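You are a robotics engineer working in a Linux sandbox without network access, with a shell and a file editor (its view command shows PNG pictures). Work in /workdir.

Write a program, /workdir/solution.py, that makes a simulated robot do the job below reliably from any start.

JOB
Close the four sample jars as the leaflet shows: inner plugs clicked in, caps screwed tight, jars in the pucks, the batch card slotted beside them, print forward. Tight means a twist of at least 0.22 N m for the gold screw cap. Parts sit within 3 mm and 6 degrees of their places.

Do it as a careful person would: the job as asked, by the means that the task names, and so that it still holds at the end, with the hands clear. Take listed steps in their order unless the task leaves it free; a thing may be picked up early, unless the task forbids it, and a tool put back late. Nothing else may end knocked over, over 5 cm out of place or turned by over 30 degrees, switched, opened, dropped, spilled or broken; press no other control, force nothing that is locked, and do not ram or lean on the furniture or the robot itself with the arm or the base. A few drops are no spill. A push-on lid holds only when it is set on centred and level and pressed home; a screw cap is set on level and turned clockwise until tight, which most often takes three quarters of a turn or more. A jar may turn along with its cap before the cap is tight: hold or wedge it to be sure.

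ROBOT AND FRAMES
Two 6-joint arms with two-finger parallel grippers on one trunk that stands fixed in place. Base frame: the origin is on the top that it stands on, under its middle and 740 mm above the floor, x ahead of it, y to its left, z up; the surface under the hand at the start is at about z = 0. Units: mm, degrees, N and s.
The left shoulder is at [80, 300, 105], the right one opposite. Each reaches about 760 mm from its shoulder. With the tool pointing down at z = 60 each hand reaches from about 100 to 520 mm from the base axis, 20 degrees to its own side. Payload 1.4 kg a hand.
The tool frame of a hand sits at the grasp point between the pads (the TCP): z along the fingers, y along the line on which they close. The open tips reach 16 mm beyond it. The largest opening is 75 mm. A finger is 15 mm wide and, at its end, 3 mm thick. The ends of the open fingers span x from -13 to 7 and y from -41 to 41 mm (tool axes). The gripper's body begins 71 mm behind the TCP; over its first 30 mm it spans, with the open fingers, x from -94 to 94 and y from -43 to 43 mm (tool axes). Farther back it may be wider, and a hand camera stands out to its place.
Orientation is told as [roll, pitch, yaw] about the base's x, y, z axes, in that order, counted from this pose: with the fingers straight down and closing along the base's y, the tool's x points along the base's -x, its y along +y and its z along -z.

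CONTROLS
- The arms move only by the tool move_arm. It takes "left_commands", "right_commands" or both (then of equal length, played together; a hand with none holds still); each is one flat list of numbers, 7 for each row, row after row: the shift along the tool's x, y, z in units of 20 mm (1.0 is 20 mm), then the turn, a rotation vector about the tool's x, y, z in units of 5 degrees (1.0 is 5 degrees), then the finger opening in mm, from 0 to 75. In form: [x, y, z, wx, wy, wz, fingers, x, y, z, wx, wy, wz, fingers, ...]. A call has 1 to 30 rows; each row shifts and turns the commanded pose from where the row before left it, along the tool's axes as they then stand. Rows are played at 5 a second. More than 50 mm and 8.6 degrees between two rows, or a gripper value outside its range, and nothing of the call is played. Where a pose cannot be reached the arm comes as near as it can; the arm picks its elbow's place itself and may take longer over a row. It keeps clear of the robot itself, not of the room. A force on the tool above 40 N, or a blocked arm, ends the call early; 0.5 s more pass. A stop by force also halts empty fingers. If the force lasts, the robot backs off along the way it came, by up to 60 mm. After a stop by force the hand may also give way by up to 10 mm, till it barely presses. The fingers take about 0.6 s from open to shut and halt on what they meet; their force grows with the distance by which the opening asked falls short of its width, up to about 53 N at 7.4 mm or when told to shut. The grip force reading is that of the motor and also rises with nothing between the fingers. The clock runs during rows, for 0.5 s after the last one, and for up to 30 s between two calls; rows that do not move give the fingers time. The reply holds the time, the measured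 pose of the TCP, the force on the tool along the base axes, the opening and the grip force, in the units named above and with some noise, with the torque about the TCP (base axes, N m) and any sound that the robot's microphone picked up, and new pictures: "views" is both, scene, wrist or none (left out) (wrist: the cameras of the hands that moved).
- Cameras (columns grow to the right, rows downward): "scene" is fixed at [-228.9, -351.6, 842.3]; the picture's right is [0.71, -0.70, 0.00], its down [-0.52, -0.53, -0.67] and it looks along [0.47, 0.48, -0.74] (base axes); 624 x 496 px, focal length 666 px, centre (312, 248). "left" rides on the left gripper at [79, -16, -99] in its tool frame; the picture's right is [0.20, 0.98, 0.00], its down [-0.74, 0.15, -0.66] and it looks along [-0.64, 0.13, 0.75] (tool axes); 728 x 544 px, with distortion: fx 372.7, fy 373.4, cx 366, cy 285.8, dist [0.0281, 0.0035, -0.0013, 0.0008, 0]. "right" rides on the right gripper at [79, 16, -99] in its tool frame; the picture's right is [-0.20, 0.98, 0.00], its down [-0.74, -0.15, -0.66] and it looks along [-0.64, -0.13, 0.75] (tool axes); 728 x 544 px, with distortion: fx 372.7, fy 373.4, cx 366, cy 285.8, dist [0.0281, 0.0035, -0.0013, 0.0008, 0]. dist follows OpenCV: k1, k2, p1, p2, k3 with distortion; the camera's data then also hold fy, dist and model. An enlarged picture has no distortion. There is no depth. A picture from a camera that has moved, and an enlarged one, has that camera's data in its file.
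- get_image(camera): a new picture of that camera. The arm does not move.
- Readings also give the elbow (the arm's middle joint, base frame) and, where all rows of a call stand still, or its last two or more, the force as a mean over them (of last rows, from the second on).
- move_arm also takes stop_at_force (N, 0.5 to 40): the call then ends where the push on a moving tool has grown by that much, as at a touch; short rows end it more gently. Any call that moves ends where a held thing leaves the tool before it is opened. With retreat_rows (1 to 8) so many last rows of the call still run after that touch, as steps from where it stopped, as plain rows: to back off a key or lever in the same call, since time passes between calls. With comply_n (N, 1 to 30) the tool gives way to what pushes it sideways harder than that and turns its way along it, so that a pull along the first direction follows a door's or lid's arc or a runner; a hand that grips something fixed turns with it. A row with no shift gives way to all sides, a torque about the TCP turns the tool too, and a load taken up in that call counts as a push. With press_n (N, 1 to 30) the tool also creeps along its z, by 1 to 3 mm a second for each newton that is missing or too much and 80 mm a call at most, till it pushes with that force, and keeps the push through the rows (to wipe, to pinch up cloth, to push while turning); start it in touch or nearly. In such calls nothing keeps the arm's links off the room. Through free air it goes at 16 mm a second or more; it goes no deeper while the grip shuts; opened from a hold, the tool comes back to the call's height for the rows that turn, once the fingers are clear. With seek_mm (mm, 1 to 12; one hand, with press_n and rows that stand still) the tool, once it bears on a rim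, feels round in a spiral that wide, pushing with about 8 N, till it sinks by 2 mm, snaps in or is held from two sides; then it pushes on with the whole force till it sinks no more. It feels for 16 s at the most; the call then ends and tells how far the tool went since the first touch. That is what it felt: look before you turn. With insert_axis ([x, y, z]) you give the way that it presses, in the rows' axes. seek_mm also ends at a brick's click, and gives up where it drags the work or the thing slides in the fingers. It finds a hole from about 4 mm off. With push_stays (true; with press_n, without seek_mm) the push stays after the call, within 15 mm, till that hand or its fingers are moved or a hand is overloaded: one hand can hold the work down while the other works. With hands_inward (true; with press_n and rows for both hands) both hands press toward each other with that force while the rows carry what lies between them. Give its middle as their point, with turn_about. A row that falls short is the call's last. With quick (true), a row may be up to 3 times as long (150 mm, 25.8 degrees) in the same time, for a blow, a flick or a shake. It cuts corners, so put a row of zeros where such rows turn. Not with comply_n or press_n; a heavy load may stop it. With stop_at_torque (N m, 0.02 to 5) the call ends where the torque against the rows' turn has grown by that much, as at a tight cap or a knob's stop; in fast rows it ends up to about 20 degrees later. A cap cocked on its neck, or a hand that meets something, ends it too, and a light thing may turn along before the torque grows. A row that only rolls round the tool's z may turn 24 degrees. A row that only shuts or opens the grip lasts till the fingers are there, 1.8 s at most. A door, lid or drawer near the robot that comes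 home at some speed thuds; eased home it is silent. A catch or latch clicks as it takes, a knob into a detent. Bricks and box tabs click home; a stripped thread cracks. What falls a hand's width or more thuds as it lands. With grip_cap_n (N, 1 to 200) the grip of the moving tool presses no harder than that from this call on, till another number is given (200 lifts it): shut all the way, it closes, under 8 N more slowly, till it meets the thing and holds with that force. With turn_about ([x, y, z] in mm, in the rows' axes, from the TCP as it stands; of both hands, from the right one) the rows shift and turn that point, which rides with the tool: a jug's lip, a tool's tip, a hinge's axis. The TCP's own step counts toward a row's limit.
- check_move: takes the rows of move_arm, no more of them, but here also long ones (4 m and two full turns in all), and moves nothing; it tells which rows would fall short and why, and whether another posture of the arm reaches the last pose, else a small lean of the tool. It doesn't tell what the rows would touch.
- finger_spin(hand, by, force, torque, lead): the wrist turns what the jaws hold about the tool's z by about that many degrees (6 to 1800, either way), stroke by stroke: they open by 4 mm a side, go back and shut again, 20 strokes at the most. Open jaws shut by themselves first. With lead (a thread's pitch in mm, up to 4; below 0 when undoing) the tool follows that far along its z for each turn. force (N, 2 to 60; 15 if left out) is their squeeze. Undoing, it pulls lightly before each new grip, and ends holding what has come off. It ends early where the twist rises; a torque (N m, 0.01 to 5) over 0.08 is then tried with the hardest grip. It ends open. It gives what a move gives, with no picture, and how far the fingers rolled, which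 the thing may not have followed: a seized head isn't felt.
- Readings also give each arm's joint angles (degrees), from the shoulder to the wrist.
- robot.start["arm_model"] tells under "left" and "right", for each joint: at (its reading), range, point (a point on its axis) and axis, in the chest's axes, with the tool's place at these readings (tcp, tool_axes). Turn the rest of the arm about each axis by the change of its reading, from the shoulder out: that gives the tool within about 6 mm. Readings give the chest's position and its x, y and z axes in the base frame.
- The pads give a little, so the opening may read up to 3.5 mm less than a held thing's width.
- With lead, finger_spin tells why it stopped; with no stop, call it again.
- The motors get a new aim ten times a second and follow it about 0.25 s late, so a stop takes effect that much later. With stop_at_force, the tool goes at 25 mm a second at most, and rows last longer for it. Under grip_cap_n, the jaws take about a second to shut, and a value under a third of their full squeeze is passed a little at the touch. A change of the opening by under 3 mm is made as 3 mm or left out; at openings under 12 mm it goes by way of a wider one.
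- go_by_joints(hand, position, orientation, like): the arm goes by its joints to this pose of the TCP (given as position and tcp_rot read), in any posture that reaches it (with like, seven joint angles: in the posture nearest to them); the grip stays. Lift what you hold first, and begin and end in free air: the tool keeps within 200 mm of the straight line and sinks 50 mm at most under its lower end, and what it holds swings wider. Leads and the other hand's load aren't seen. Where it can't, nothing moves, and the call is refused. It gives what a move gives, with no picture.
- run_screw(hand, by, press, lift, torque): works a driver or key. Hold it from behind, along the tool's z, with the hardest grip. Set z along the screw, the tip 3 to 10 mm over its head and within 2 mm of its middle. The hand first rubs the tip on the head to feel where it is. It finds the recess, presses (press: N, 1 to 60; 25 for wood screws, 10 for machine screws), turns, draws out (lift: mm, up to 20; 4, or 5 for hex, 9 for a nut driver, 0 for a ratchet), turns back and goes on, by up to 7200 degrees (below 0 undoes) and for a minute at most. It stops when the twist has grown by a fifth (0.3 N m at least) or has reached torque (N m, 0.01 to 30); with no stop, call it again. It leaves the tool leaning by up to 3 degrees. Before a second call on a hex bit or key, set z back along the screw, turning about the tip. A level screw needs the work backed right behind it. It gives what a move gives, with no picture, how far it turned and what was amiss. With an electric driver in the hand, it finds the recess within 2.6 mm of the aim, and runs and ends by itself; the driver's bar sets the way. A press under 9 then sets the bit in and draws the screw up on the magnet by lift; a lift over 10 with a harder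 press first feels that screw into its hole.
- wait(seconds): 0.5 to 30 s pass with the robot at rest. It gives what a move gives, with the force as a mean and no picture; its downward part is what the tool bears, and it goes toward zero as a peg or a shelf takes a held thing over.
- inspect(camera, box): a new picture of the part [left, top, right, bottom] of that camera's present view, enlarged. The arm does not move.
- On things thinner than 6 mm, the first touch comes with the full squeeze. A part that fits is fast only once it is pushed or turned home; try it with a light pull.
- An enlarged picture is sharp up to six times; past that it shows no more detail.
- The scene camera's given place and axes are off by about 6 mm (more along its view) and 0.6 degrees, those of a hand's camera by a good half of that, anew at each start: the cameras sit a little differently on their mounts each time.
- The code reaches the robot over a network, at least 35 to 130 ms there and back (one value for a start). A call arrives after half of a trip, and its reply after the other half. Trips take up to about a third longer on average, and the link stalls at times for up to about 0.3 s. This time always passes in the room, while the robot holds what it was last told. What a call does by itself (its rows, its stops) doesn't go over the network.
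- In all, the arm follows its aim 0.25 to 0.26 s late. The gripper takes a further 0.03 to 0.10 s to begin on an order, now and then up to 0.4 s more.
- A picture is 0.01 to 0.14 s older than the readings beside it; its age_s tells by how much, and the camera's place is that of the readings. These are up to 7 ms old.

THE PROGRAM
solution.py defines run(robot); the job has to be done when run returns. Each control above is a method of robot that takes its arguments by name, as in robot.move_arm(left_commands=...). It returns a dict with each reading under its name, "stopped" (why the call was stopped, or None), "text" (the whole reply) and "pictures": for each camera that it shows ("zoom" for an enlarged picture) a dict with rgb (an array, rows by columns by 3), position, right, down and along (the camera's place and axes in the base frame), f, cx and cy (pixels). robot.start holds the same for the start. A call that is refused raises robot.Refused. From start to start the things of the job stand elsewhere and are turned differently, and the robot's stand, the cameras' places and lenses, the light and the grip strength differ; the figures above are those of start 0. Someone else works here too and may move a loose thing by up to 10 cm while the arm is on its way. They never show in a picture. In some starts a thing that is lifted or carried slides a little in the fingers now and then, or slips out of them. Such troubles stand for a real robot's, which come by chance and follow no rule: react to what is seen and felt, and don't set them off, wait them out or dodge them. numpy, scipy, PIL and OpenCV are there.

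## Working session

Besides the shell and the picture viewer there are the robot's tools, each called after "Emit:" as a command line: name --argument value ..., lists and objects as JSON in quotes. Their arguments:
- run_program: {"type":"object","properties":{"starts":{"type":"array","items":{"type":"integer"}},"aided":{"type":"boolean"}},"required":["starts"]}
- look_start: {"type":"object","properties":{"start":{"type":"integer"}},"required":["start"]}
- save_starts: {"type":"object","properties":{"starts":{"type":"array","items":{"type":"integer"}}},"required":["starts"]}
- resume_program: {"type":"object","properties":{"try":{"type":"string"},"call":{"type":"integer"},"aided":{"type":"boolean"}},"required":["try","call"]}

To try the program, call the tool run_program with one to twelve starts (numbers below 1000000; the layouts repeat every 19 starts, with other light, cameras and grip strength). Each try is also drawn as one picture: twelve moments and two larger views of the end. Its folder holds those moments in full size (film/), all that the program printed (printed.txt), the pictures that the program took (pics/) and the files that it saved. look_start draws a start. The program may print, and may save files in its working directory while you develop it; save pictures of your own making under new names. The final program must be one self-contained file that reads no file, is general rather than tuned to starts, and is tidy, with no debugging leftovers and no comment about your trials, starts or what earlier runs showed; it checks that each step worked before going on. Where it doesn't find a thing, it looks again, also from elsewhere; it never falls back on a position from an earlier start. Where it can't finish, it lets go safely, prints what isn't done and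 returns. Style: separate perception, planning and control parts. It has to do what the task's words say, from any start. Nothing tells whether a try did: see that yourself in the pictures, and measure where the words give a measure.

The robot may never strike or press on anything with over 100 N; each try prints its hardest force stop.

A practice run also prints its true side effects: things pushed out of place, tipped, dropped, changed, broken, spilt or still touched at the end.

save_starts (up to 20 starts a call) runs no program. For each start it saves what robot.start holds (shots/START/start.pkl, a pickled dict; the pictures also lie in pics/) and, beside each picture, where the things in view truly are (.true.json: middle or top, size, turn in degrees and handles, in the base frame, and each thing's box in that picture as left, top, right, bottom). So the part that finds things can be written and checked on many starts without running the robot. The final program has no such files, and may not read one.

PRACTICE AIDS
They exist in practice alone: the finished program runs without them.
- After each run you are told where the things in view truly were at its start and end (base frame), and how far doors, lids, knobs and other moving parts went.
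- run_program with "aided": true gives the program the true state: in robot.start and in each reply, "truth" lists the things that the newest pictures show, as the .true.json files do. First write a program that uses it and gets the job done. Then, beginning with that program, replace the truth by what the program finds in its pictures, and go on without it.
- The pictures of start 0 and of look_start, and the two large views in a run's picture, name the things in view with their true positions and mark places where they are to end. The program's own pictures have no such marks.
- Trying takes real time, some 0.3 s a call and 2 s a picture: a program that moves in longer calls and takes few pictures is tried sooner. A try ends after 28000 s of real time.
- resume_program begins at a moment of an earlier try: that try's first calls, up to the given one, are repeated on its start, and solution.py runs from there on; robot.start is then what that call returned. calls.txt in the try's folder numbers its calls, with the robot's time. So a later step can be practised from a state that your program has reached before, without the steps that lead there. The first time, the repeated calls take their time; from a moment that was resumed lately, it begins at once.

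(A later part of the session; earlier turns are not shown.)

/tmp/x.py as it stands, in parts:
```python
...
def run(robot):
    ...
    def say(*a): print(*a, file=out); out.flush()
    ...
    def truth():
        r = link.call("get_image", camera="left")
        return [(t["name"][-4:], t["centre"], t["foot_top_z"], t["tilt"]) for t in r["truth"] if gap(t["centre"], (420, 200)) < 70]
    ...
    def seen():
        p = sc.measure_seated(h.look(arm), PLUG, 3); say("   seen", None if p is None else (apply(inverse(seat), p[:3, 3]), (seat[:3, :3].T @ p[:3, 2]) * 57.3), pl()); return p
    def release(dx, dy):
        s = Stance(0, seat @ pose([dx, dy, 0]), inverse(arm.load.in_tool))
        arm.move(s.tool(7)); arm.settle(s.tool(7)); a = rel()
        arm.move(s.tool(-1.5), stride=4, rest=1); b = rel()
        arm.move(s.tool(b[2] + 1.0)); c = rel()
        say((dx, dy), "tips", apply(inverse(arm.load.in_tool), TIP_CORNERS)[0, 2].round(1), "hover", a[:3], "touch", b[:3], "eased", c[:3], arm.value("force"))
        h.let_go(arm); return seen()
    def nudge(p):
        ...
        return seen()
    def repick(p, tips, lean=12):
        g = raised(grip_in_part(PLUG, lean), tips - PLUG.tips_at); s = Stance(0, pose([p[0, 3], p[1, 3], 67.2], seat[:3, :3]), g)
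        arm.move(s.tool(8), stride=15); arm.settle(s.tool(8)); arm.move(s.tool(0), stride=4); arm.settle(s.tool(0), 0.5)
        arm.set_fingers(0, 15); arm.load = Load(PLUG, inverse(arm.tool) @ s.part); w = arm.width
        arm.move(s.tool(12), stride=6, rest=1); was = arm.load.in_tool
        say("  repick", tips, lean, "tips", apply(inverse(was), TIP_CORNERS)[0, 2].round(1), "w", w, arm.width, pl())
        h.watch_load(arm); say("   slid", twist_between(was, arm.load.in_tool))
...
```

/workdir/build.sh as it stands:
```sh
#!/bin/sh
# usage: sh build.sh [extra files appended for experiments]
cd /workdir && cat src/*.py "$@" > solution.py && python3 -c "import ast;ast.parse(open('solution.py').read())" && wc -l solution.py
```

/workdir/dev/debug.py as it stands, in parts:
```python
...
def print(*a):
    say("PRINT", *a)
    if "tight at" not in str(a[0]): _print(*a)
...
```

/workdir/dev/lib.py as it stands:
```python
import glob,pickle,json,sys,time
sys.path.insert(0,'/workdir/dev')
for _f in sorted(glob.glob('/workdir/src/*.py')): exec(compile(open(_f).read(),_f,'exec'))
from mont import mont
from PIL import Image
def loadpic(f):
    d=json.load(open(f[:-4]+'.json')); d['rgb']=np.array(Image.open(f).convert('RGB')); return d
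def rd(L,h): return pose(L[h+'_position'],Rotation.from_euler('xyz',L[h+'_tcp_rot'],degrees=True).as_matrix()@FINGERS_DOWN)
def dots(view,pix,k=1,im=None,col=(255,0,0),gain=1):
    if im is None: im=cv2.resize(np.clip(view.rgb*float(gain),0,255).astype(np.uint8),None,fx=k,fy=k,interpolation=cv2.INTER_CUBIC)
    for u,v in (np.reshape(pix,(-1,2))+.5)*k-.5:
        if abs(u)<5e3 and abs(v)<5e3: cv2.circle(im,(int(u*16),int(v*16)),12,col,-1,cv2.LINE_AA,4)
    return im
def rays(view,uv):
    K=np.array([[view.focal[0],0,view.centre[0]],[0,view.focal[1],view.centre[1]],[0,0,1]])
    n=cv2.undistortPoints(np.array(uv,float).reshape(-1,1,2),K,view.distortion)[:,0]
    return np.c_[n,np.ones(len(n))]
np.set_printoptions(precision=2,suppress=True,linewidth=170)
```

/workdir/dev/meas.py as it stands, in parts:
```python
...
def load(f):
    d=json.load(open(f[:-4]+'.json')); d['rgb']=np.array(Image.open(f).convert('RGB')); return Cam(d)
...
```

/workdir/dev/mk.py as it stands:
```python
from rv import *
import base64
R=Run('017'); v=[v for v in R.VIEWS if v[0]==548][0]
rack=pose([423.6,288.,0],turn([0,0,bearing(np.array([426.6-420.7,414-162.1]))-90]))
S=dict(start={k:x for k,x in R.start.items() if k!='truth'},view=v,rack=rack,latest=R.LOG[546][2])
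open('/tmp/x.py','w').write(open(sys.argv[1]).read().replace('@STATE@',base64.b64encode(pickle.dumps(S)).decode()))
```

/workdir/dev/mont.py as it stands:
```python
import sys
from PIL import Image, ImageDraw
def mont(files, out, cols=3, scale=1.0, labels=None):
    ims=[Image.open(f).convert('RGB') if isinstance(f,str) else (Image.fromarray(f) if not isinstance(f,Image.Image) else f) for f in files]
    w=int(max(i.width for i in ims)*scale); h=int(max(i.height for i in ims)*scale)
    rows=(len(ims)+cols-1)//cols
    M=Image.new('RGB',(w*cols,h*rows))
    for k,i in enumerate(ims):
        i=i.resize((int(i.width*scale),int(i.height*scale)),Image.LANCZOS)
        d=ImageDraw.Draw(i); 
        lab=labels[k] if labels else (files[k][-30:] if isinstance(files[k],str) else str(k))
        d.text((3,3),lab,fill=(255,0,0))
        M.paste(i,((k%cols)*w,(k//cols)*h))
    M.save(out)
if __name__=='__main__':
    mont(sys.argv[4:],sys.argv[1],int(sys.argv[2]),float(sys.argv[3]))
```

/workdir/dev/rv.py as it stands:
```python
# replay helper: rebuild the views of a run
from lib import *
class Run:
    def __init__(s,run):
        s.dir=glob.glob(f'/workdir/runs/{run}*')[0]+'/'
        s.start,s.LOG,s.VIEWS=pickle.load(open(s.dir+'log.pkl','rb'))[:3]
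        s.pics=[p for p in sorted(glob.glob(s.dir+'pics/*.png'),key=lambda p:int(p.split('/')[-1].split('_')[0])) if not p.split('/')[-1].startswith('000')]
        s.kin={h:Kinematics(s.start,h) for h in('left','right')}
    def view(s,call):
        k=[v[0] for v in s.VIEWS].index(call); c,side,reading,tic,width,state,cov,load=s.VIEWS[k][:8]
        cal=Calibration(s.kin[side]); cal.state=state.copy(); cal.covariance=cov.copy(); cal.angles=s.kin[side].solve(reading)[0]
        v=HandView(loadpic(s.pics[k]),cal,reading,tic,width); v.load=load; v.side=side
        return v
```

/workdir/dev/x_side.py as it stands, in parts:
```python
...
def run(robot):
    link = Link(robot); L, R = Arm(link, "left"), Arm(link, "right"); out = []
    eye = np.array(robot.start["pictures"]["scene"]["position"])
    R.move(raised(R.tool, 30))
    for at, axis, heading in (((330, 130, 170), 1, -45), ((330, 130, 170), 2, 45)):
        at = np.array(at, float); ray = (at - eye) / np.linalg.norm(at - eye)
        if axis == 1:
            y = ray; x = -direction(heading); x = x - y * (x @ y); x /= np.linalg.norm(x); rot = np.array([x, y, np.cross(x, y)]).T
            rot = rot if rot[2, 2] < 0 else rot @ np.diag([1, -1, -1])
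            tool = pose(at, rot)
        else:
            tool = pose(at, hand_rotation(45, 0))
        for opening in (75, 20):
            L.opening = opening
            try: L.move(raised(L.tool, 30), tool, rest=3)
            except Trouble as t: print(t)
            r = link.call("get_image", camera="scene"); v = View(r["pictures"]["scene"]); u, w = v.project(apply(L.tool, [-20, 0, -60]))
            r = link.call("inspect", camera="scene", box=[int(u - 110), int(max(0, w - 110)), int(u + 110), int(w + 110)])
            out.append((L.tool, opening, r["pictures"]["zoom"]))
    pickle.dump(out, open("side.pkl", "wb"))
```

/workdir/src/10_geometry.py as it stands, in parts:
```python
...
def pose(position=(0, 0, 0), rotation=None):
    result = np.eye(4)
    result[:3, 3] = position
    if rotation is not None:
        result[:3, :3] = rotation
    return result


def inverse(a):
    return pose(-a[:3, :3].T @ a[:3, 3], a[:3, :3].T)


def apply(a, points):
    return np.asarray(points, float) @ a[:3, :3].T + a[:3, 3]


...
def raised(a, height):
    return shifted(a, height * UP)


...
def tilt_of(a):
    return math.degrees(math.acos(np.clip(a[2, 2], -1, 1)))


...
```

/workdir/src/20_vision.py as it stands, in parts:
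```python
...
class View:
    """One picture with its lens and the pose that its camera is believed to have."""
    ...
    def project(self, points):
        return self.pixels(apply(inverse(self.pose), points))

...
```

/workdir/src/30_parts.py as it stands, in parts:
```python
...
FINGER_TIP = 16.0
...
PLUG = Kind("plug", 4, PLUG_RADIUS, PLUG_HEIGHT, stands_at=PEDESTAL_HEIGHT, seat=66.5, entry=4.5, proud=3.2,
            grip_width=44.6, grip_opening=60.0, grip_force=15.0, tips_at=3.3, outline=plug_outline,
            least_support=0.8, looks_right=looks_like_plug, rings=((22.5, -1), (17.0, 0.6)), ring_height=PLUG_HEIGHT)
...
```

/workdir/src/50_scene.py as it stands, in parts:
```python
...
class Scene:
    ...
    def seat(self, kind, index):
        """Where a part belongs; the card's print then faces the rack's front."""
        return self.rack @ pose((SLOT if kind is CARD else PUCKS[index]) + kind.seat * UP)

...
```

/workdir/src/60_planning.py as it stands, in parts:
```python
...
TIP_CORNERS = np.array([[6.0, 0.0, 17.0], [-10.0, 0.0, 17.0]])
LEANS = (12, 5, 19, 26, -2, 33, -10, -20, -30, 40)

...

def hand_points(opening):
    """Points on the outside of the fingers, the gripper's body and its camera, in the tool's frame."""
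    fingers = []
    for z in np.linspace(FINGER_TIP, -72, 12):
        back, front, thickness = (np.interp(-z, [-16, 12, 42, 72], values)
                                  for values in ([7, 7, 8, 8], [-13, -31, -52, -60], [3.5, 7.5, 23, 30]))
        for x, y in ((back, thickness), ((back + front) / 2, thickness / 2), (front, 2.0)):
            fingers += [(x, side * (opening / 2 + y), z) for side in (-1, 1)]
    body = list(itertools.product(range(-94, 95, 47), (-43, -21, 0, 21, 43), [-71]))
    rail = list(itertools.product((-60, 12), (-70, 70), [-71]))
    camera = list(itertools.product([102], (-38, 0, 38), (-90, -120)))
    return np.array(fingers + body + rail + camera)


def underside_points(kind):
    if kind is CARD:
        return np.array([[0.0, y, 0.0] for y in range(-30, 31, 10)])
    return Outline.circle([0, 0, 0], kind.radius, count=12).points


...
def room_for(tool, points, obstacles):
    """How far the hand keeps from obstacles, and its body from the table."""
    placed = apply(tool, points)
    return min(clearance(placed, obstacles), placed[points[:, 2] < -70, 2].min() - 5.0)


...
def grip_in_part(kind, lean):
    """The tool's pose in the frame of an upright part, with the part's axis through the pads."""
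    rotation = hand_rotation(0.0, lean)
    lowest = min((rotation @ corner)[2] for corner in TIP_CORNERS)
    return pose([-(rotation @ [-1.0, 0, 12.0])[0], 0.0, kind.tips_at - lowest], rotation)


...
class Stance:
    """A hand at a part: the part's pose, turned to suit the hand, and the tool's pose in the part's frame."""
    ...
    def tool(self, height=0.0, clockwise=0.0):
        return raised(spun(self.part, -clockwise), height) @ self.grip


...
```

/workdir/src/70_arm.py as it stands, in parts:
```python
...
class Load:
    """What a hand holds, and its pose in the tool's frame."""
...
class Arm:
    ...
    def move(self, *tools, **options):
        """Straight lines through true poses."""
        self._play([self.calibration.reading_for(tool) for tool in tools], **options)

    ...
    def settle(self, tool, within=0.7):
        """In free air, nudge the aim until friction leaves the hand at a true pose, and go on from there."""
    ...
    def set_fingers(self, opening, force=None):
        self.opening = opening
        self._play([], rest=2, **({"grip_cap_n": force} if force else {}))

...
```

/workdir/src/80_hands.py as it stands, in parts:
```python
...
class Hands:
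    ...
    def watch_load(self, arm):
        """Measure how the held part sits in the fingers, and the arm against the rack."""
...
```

View /tmp/a.png

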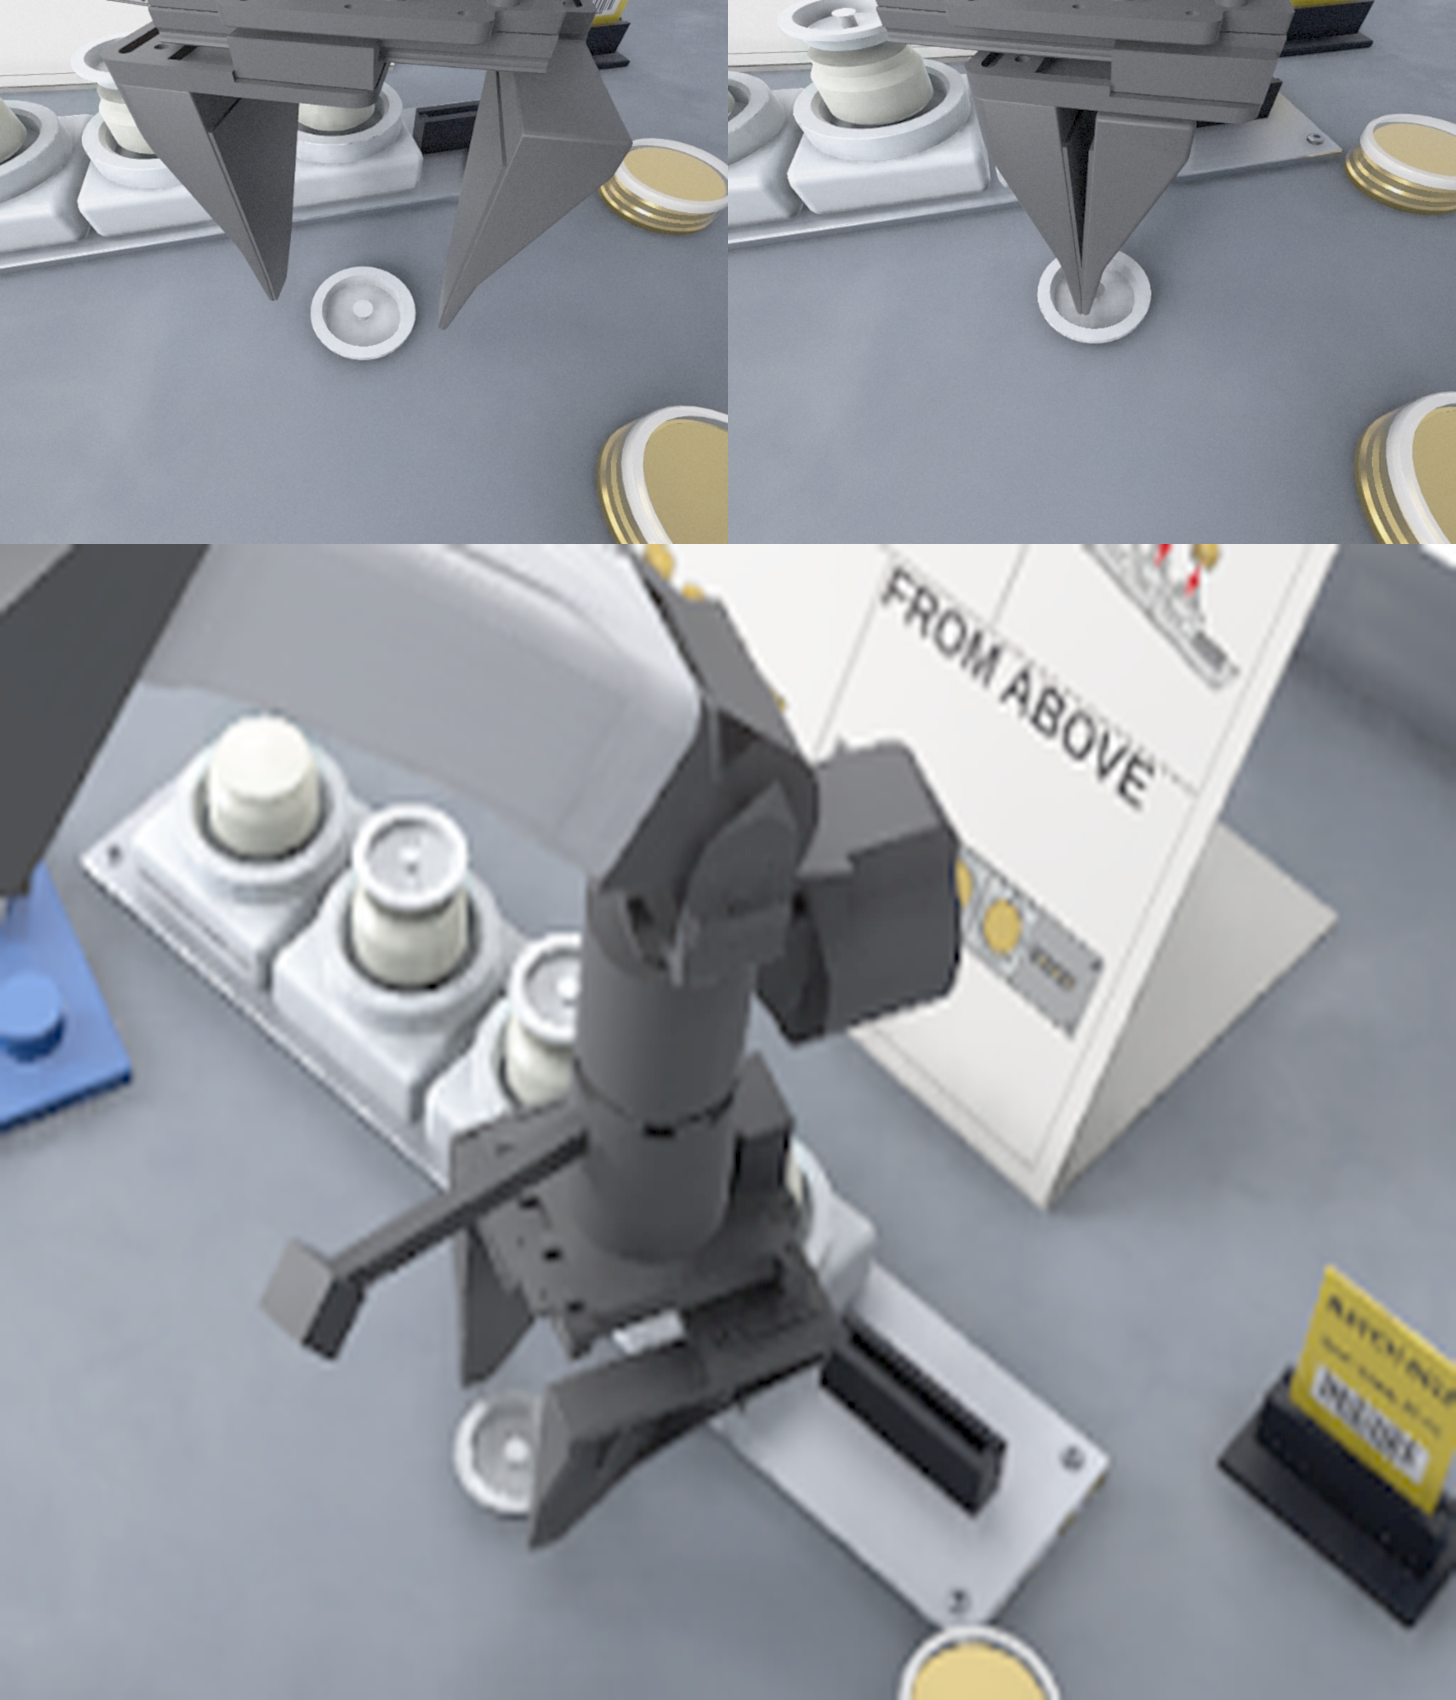

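```bash
cd /workdir && sed -i '/R.move(raised/d; s/L.move(raised(L.tool, 30), tool, rest=3)/L.move(*route(L, Scene(), tool), rest=3)/; s/330, 130, 170/280, 130, 130/g' dev/x_side.py && sh build.sh dev/x_side.py; rm /tmp/a.png
```

```text
1840 solution.py
```

Emit:
run_program --starts '[0]' --aided true

```text
start 0: the program ran to its end; ended at 13 s after 12 calls; force stops 0; side effects: none; picture: runs/022_start0/film.png
truly, at the start (base frame, mm): sample jar middle [252.0, 96.0, 21.0], turned 75.0 degrees; sample jar middle [336.0, 122.0, 21.0], turned -65.0 degrees; sample jar middle [164.0, 10.0, 21.0], turned 106.0 degrees; sample jar middle [281.0, -8.0, 21.0], turned -142.0 degrees; batch card middle [479.0, -231.0, 47.0], turned -121.0 degrees; white inner plug middle [252.0, 378.0, 24.0], turned -96.0 degrees; gold screw cap middle [120.0, -80.0, 11.0], turned 8.0 degrees; white inner plug middle [244.0, 312.0, 24.0], turned -96.0 degrees; gold screw cap middle [196.0, -183.0, 11.0], turned -4.0 degrees; white inner plug middle [317.0, 370.0, 24.0], turned -96.0 degrees; gold screw cap middle [353.0, -156.0, 11.0], turned -110.0 degrees; white inner plug middle [310.0, 305.0, 24.0], turned -96.0 degrees; gold screw cap middle [384.0, -259.0, 11.0], turned 74.0 degrees; card stand middle [479.0, -231.0, 14.0], turned -121.0 degrees; plug board middle [281.0, 341.0, 10.0], turned -96.0 degrees; leaflet middle [628.0, 124.0, 133.0], turned -95.0 degrees
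truly, at the end (base frame, mm): sample jar middle [252.0, 96.0, 21.0], turned 75.0 degrees; sample jar middle [336.0, 122.0, 21.0], turned -65.0 degrees; sample jar middle [164.0, 10.0, 21.0], turned 106.0 degrees; sample jar middle [281.0, -8.0, 21.0], turned -142.0 degrees; batch card middle [479.0, -231.0, 47.0], turned -121.0 degrees; white inner plug middle [252.0, 378.0, 24.0], turned -96.0 degrees; gold screw cap middle [120.0, -80.0, 11.0], turned 8.0 degrees; white inner plug middle [244.0, 312.0, 24.0], turned -96.0 degrees; gold screw cap middle [196.0, -183.0, 11.0], turned -4.0 degrees; white inner plug middle [317.0, 370.0, 24.0], turned -96.0 degrees; gold screw cap middle [353.0, -156.0, 11.0], turned -110.0 degrees; white inner plug middle [310.0, 305.0, 24.0], turned -96.0 degrees; gold screw cap middle [384.0, -259.0, 11.0], turned 74.0 degrees; card stand middle [479.0, -231.0, 14.0], turned -121.0 degrees; plug board middle [281.0, 341.0, 10.0], turned -96.0 degrees; leaflet middle [628.0, 124.0, 133.0], turned -95.0 degrees
the left arm could not reach a pose
the left arm could not reach a pose
```

```bash
cd /workdir/dev && python3 - <<'E'
from lib import *
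out=pickle.load(open(glob.glob('../runs/022*/side.pkl')[0],'rb')); ims=[]
for T,o,p in out:
    v=View(p); im=(255*(v.rgb/255.)**0.55).astype(np.uint8).copy(); print(im.shape)
    ims.append(dots(v,v.project(apply(T,hand_points(o))),1,im))
Image.fromarray(np.vstack([np.hstack([i[:,:min(i.shape[1] for i in ims)][:min(i.shape[0] for i in ims)] for i in ims[k:k+2]]) for k in (0,2)])).save('/tmp/a.png')
E
```

```text
(496, 624, 3)
(496, 624, 3)
(496, 624, 3)
(496, 624, 3)
```

View /tmp/a.png

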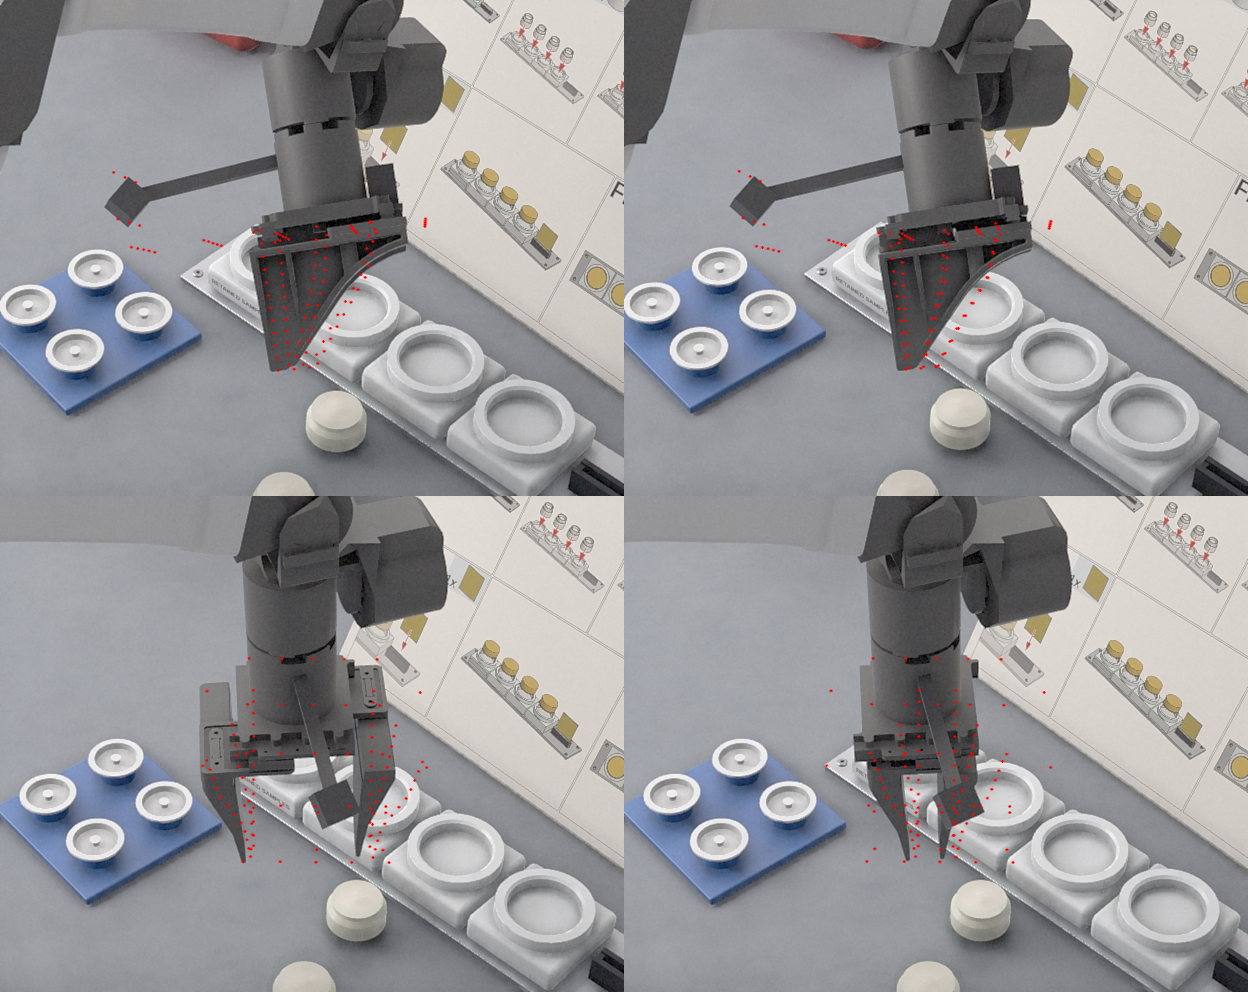

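```bash
cd /workdir
python3 - <<'E'
f='src/60_planning.py'
s=open(f).read(); i=s.index("def hand_points"); j=s.index("def underside_points")
s=s[:i]+'''def hand_points(opening):
    """Points on the outside of the fingers, the gripper's body and its camera, in the tool's frame."""
    fingers = []
    for z in np.linspace(FINGER_TIP, BODY_BEGINS, 9):
        front = np.interp(-z, [-FINGER_TIP, -BODY_BEGINS], [-11.0, -93.0])
        thickness = np.interp(-z, [-FINGER_TIP, 12.0, -BODY_BEGINS], [3.5, 9.0, 29.0])
        fingers += itertools.product((7.0, front / 2, front), (-opening / 2 - thickness, opening / 2 + thickness), [z])
        fingers += itertools.product([front], (-opening / 2, opening / 2), [z])
    body = itertools.product(np.linspace(-93.0, 10.0, 5), (-43, -21, 0, 21, 43), [BODY_BEGINS])
    camera = itertools.product((76, 104), (-30, 0, 30), (-86, -120))
    return np.array([*fingers, *body, *camera])


'''+s[j:]
s=s.replace("placed[points[:, 2] < -70, 2].min() - 5.0","placed[points[:, 2] <= BODY_BEGINS, 2].min() - 3.0")
s=s.replace("LEANS = (","BODY_BEGINS = -55.0         # along the tool's z\nLEANS = (")
open(f,'w').write(s)
s=open('src/30_parts.py').read(); open('src/30_parts.py','w').write(s.replace("tips_at=3.3","tips_at=2.5"))
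s=open('dev/x_plug2.py').read(); i=s.index('    def repick')
open('dev/x_plug2.py','w').write(s[:i]+'''    def repick(p):
        tips = 3.7
        for _ in range(5):
            g = raised(grip_in_part(PLUG, 12), tips - PLUG.tips_at); s = Stance(0, pose([p[0, 3], p[1, 3], 67.2], seat[:3, :3]), g)
            arm.move(s.tool(8), stride=15); arm.settle(s.tool(8)); arm.move(s.tool(0), stride=4); arm.settle(s.tool(0), 0.4)
            arm.set_fingers(0, 15); arm.load = Load(PLUG, inverse(arm.tool) @ s.part); w = arm.width
            try: arm.move(s.tool(5), stride=3, rest=1)
            except Trouble: pass
            T = truth(); jar = [t for t in T if t[0] == " jar" and t[1][1] < 210][0]
            say("  repick", tips, apply(inverse(arm.load.in_tool), TIP_CORNERS)[0, 2].round(1), w, arm.width, jar[2])
            if jar[2][0] > 31: arm.move(s.tool(0), stride=3); tips += 0.4
            elif arm.width < 41: tips -= 0.4
            else:
                arm.move(s.tool(12), rest=1); h.watch_load(arm); return True
            arm.set_fingers(60); arm.move(s.tool(30), stride=10); p = seen()
            if p is not None and tilt_of(p) > 3: p = nudge(p)
            if p is None: return False
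    h.watch_load(arm)
    for k, (dx, dy) in enumerate([(0, -3.5), (0, 2), (2.5, 0), (-3.5, 0), (0, 4.5), (4, 0), (0, -2)]):
        p = release(dx, dy)
        for _ in range(2):
            if p is not None and tilt_of(p) > 3: p = nudge(p)
        if p is None or not repick(p): break
''')
E
cd dev && python3 mk.py x_plug2.py && cd .. && sh build.sh /tmp/x.py
```

```text
1883 solution.py
```

Emit:
resume_program --try "017_start14" --call 548 --aided true

```text
start 14: the program ran to its end; ended at 796 s after 219 calls; force stops 0; side effects: sj plug0 is still touched; picture: runs/023_start14/film.png
truly, at the start (base frame, mm): sample jar middle [234.0, 332.0, 21.0], turned 86.0 degrees; sample jar middle [292.0, 241.0, 21.0], turned 4.0 degrees; sample jar middle [178.0, 173.0, 21.0], turned -93.0 degrees; sample jar middle [316.0, 138.0, 21.0], turned -163.0 degrees; batch card middle [514.0, -51.0, 47.0], turned -92.0 degrees; white inner plug middle [268.0, 521.0, 24.0], turned -112.0 degrees; gold screw cap middle [222.0, 88.0, 11.0], turned -110.0 degrees; white inner plug middle [244.0, 460.0, 24.0], turned -112.0 degrees; gold screw cap middle [116.0, 77.0, 11.0], turned -99.0 degrees; white inner plug middle [329.0, 496.0, 24.0], turned -112.0 degrees; gold screw cap middle [352.0, -3.0, 11.0], turned 85.0 degrees; white inner plug middle [305.0, 435.0, 24.0], turned -112.0 degrees; gold screw cap middle [216.0, -100.0, 11.0], turned 150.0 degrees; plug board middle [286.0, 478.0, 10.0], turned -112.0 degrees; card stand middle [514.0, -51.0, 14.0], turned -92.0 degrees
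truly, at the end (base frame, mm): sample jar middle [420.0, 249.0, 51.0], turned 3.0 degrees; sample jar middle [421.0, 416.0, 51.0], turned 67.0 degrees; sample jar middle [420.0, 163.0, 51.0], turned -112.0 degrees; sample jar middle [420.0, 332.0, 51.0], turned -85.0 degrees; batch card middle [514.0, -51.0, 47.0], turned -92.0 degrees; white inner plug middle [420.0, 163.0, 81.0], turned -176.0 degrees; gold screw cap middle [222.0, 88.0, 11.0], turned -110.0 degrees; white inner plug middle [420.0, 332.0, 70.0], turned -128.0 degrees; gold screw cap middle [116.0, 77.0, 11.0], turned -99.0 degrees; gold screw cap middle [352.0, -3.0, 11.0], turned 85.0 degrees; white inner plug middle [420.0, 249.0, 70.0], turned -151.0 degrees; gold screw cap middle [216.0, -100.0, 11.0], turned 150.0 degrees; card stand middle [514.0, -51.0, 14.0], turned -92.0 degrees; leaflet middle [642.0, 298.0, 133.0], turned -94.0 degrees; plug board middle [286.0, 478.0, 10.0], turned -112.0 degrees
```

```bash
cd /workdir; cat runs/023_start14/dev.txt | cut -c1-330
```

```text
(0, -3.5) tips 0.8 hover [ 0.  -3.9  8.1] touch [ 2.1 -3.8  4. ] eased [-0.1 -3.7  4.7] [-1.8, 0.6, -0.8]
   seen (array([ 1.5, -4.1,  2.6]), array([-1.5, 10.9, 56.2])) [([420.0, 160.0, 73.0], [64.0, 81.0], 11)]
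   pressed [-1.1  0.5 -0.7] [([420.0, 161.0, 75.0], [71.0, 78.0], 0)]
   dragged [-1.4 -4.4  2.5] [([421.0, 161.0, 74.0], [69.0, 79.0], 3)]
   seen (array([ 2.1, -2.1,  2.6]), array([-2.6,  5.5, 57. ])) [([421.0, 162.0, 73.0], [67.0, 79.0], 6)]
   pressed [-1.4  0.7 -1.4] [([421.0, 162.0, 73.0], [67.0, 78.0], 5)]
   dragged [-0.6 -2.  -1.1] [([421.0, 164.0, 71.0], [67.0, 75.0], 0)]
   seen (array([1. , 0.8, 0.5]), array([-1. ,  0. , 57.3])) [([421.0, 164.0, 71.0], [67.0, 74.0], 0)]
  repick 3.7 6.8 0.0 0.0 [30.0, 71.0]
   seen (array([ 1. , -0.3,  0.9]), array([-0.6,  0.2, 57.3])) [([421.0, 163.0, 71.0], [67.0, 74.0], 0)]
  repick 3.3000000000000003 4.6 42.9 42.9 [30.0, 71.0]
(0, 2) tips 4.6 hover [-0.4  1.9  7.2] touch [0.5 1.2 0.4] eased [0.3 1.3 0.7] [-1.2, 0.7, 0.6]
   seen (array([0.5, 1. , 0.7]), array([-0.6, -0.1, 57.3])) [([421.0, 165.0, 71.0], [67.0, 74.0], 0)]
  repick 3.7 3.0 43.1 43.1 [30.0, 71.0]
(2.5, 0) tips 2.8 hover [1.5 0.4 5.5] touch [1.3 0.3 1.1] eased [1.6 0.3 2.5] [0.0, 0.4, -0.1]
   seen (array([ 0.7, -0.4,  0.6]), array([-0.8, -0.1, 57.3])) [([420.0, 163.0, 71.0], [67.0, 74.0], 0)]
  repick 3.7 4.9 42.9 42.9 [30.0, 71.0]
(-3.5, 0) tips 5.0 hover [-3.1 -0.   6.5] touch [-3.2 -0.3  3. ] eased [-4.9 -0.3  5.1] [-1.8, 0.7, -0.2]
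   seen (array([-4.8, -0.6,  1.9]), array([14.5,  0.5, 55.4])) [([415.0, 165.0, 73.0], [61.0, 84.0], 16)]
   pressed [-2.2  1.3 -0.8] [([417.0, 164.0, 75.0], [71.0, 78.0], 0)]
   dragged [-4.1  1.7 -1.4] [([420.0, 164.0, 72.0], [65.0, 80.0], 7)]
   seen (array([-0.1,  0. ,  0.9]), array([-0.6,  0. , 57.3])) [([420.0, 164.0, 71.0], [67.0, 74.0], 0)]
  repick 3.7 5.6 43.1 43.1 [30.0, 71.0]
(0, 4.5) tips 4.1 hover [0.3 4.7 7.3] touch [0.5 5.4 4.3] eased [-0.2  4.9  4.6] [-3.1, 0.4, -1.5]
   seen (array([0.2, 4.4, 2.6]), array([ -2.1, -11.7,  56.1])) [([421.0, 167.0, 73.0], [63.0, 82.0], 12)]
   pressed [-0.7  0.1 -0.6] [([421.0, 167.0, 74.0], [68.0, 79.0], 3)]
   dragged [-0.7  1.9 -0.1] [([420.0, 164.0, 71.0], [67.0, 74.0], 0)]
   seen (array([-0.1, -0.3,  0.9]), array([-0.6,  0.2, 57.3])) [([420.0, 164.0, 71.0], [67.0, 74.0], 0)]
  repick 3.7 3.9 43.1 43.1 [30.0, 71.0]
(4, 0) tips 3.2 hover [ 4.3 -0.3  7.5] touch [5.6 0.4 4.4] eased [2.9 0.3 4.9] [-1.4, 0.5, -0.1]
   seen (array([ 0.8, -0.1,  0.7]), array([-0.8, -0.1, 57.3])) [([421.0, 164.0, 71.0], [67.0, 74.0], 0)]
  repick 3.7 3.6 43.1 43.1 [30.0, 71.0]
(0, -2) tips 3.7 hover [-0.2 -3.2  5.6] touch [ 0.5 -1.9  0.2] eased [ 0.3 -1.1  0.8] [-0.2, -0.3, 0.1]
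   seen (array([ 0.2, -1.4,  0.7]), array([-0.6, -0. , 57.3])) [([420.0, 163.0, 71.0], [67.0, 74.0], 0)]
  repick 3.7 3.5 43.1 43.1 [30.0, 71.0]
```

```bash
cd /workdir/dev && python3 - <<'E'
from lib import *
d='../runs/017_start14/'
ims=[Image.open(d+f).convert('RGB') for f in ('o0060_seated_jar.jpg','o1048_seated_cap.jpg','o1263_held.jpg','o1290_seated_card.jpg')]
im=Image.new('RGB',(1600,1200))
for k,i in enumerate(ims): im.paste(i.crop((150,0,950,600)),(800*(k%2),600*(k//2)))
im.save('/tmp/a.png')
E
```

```text
(no output)
```

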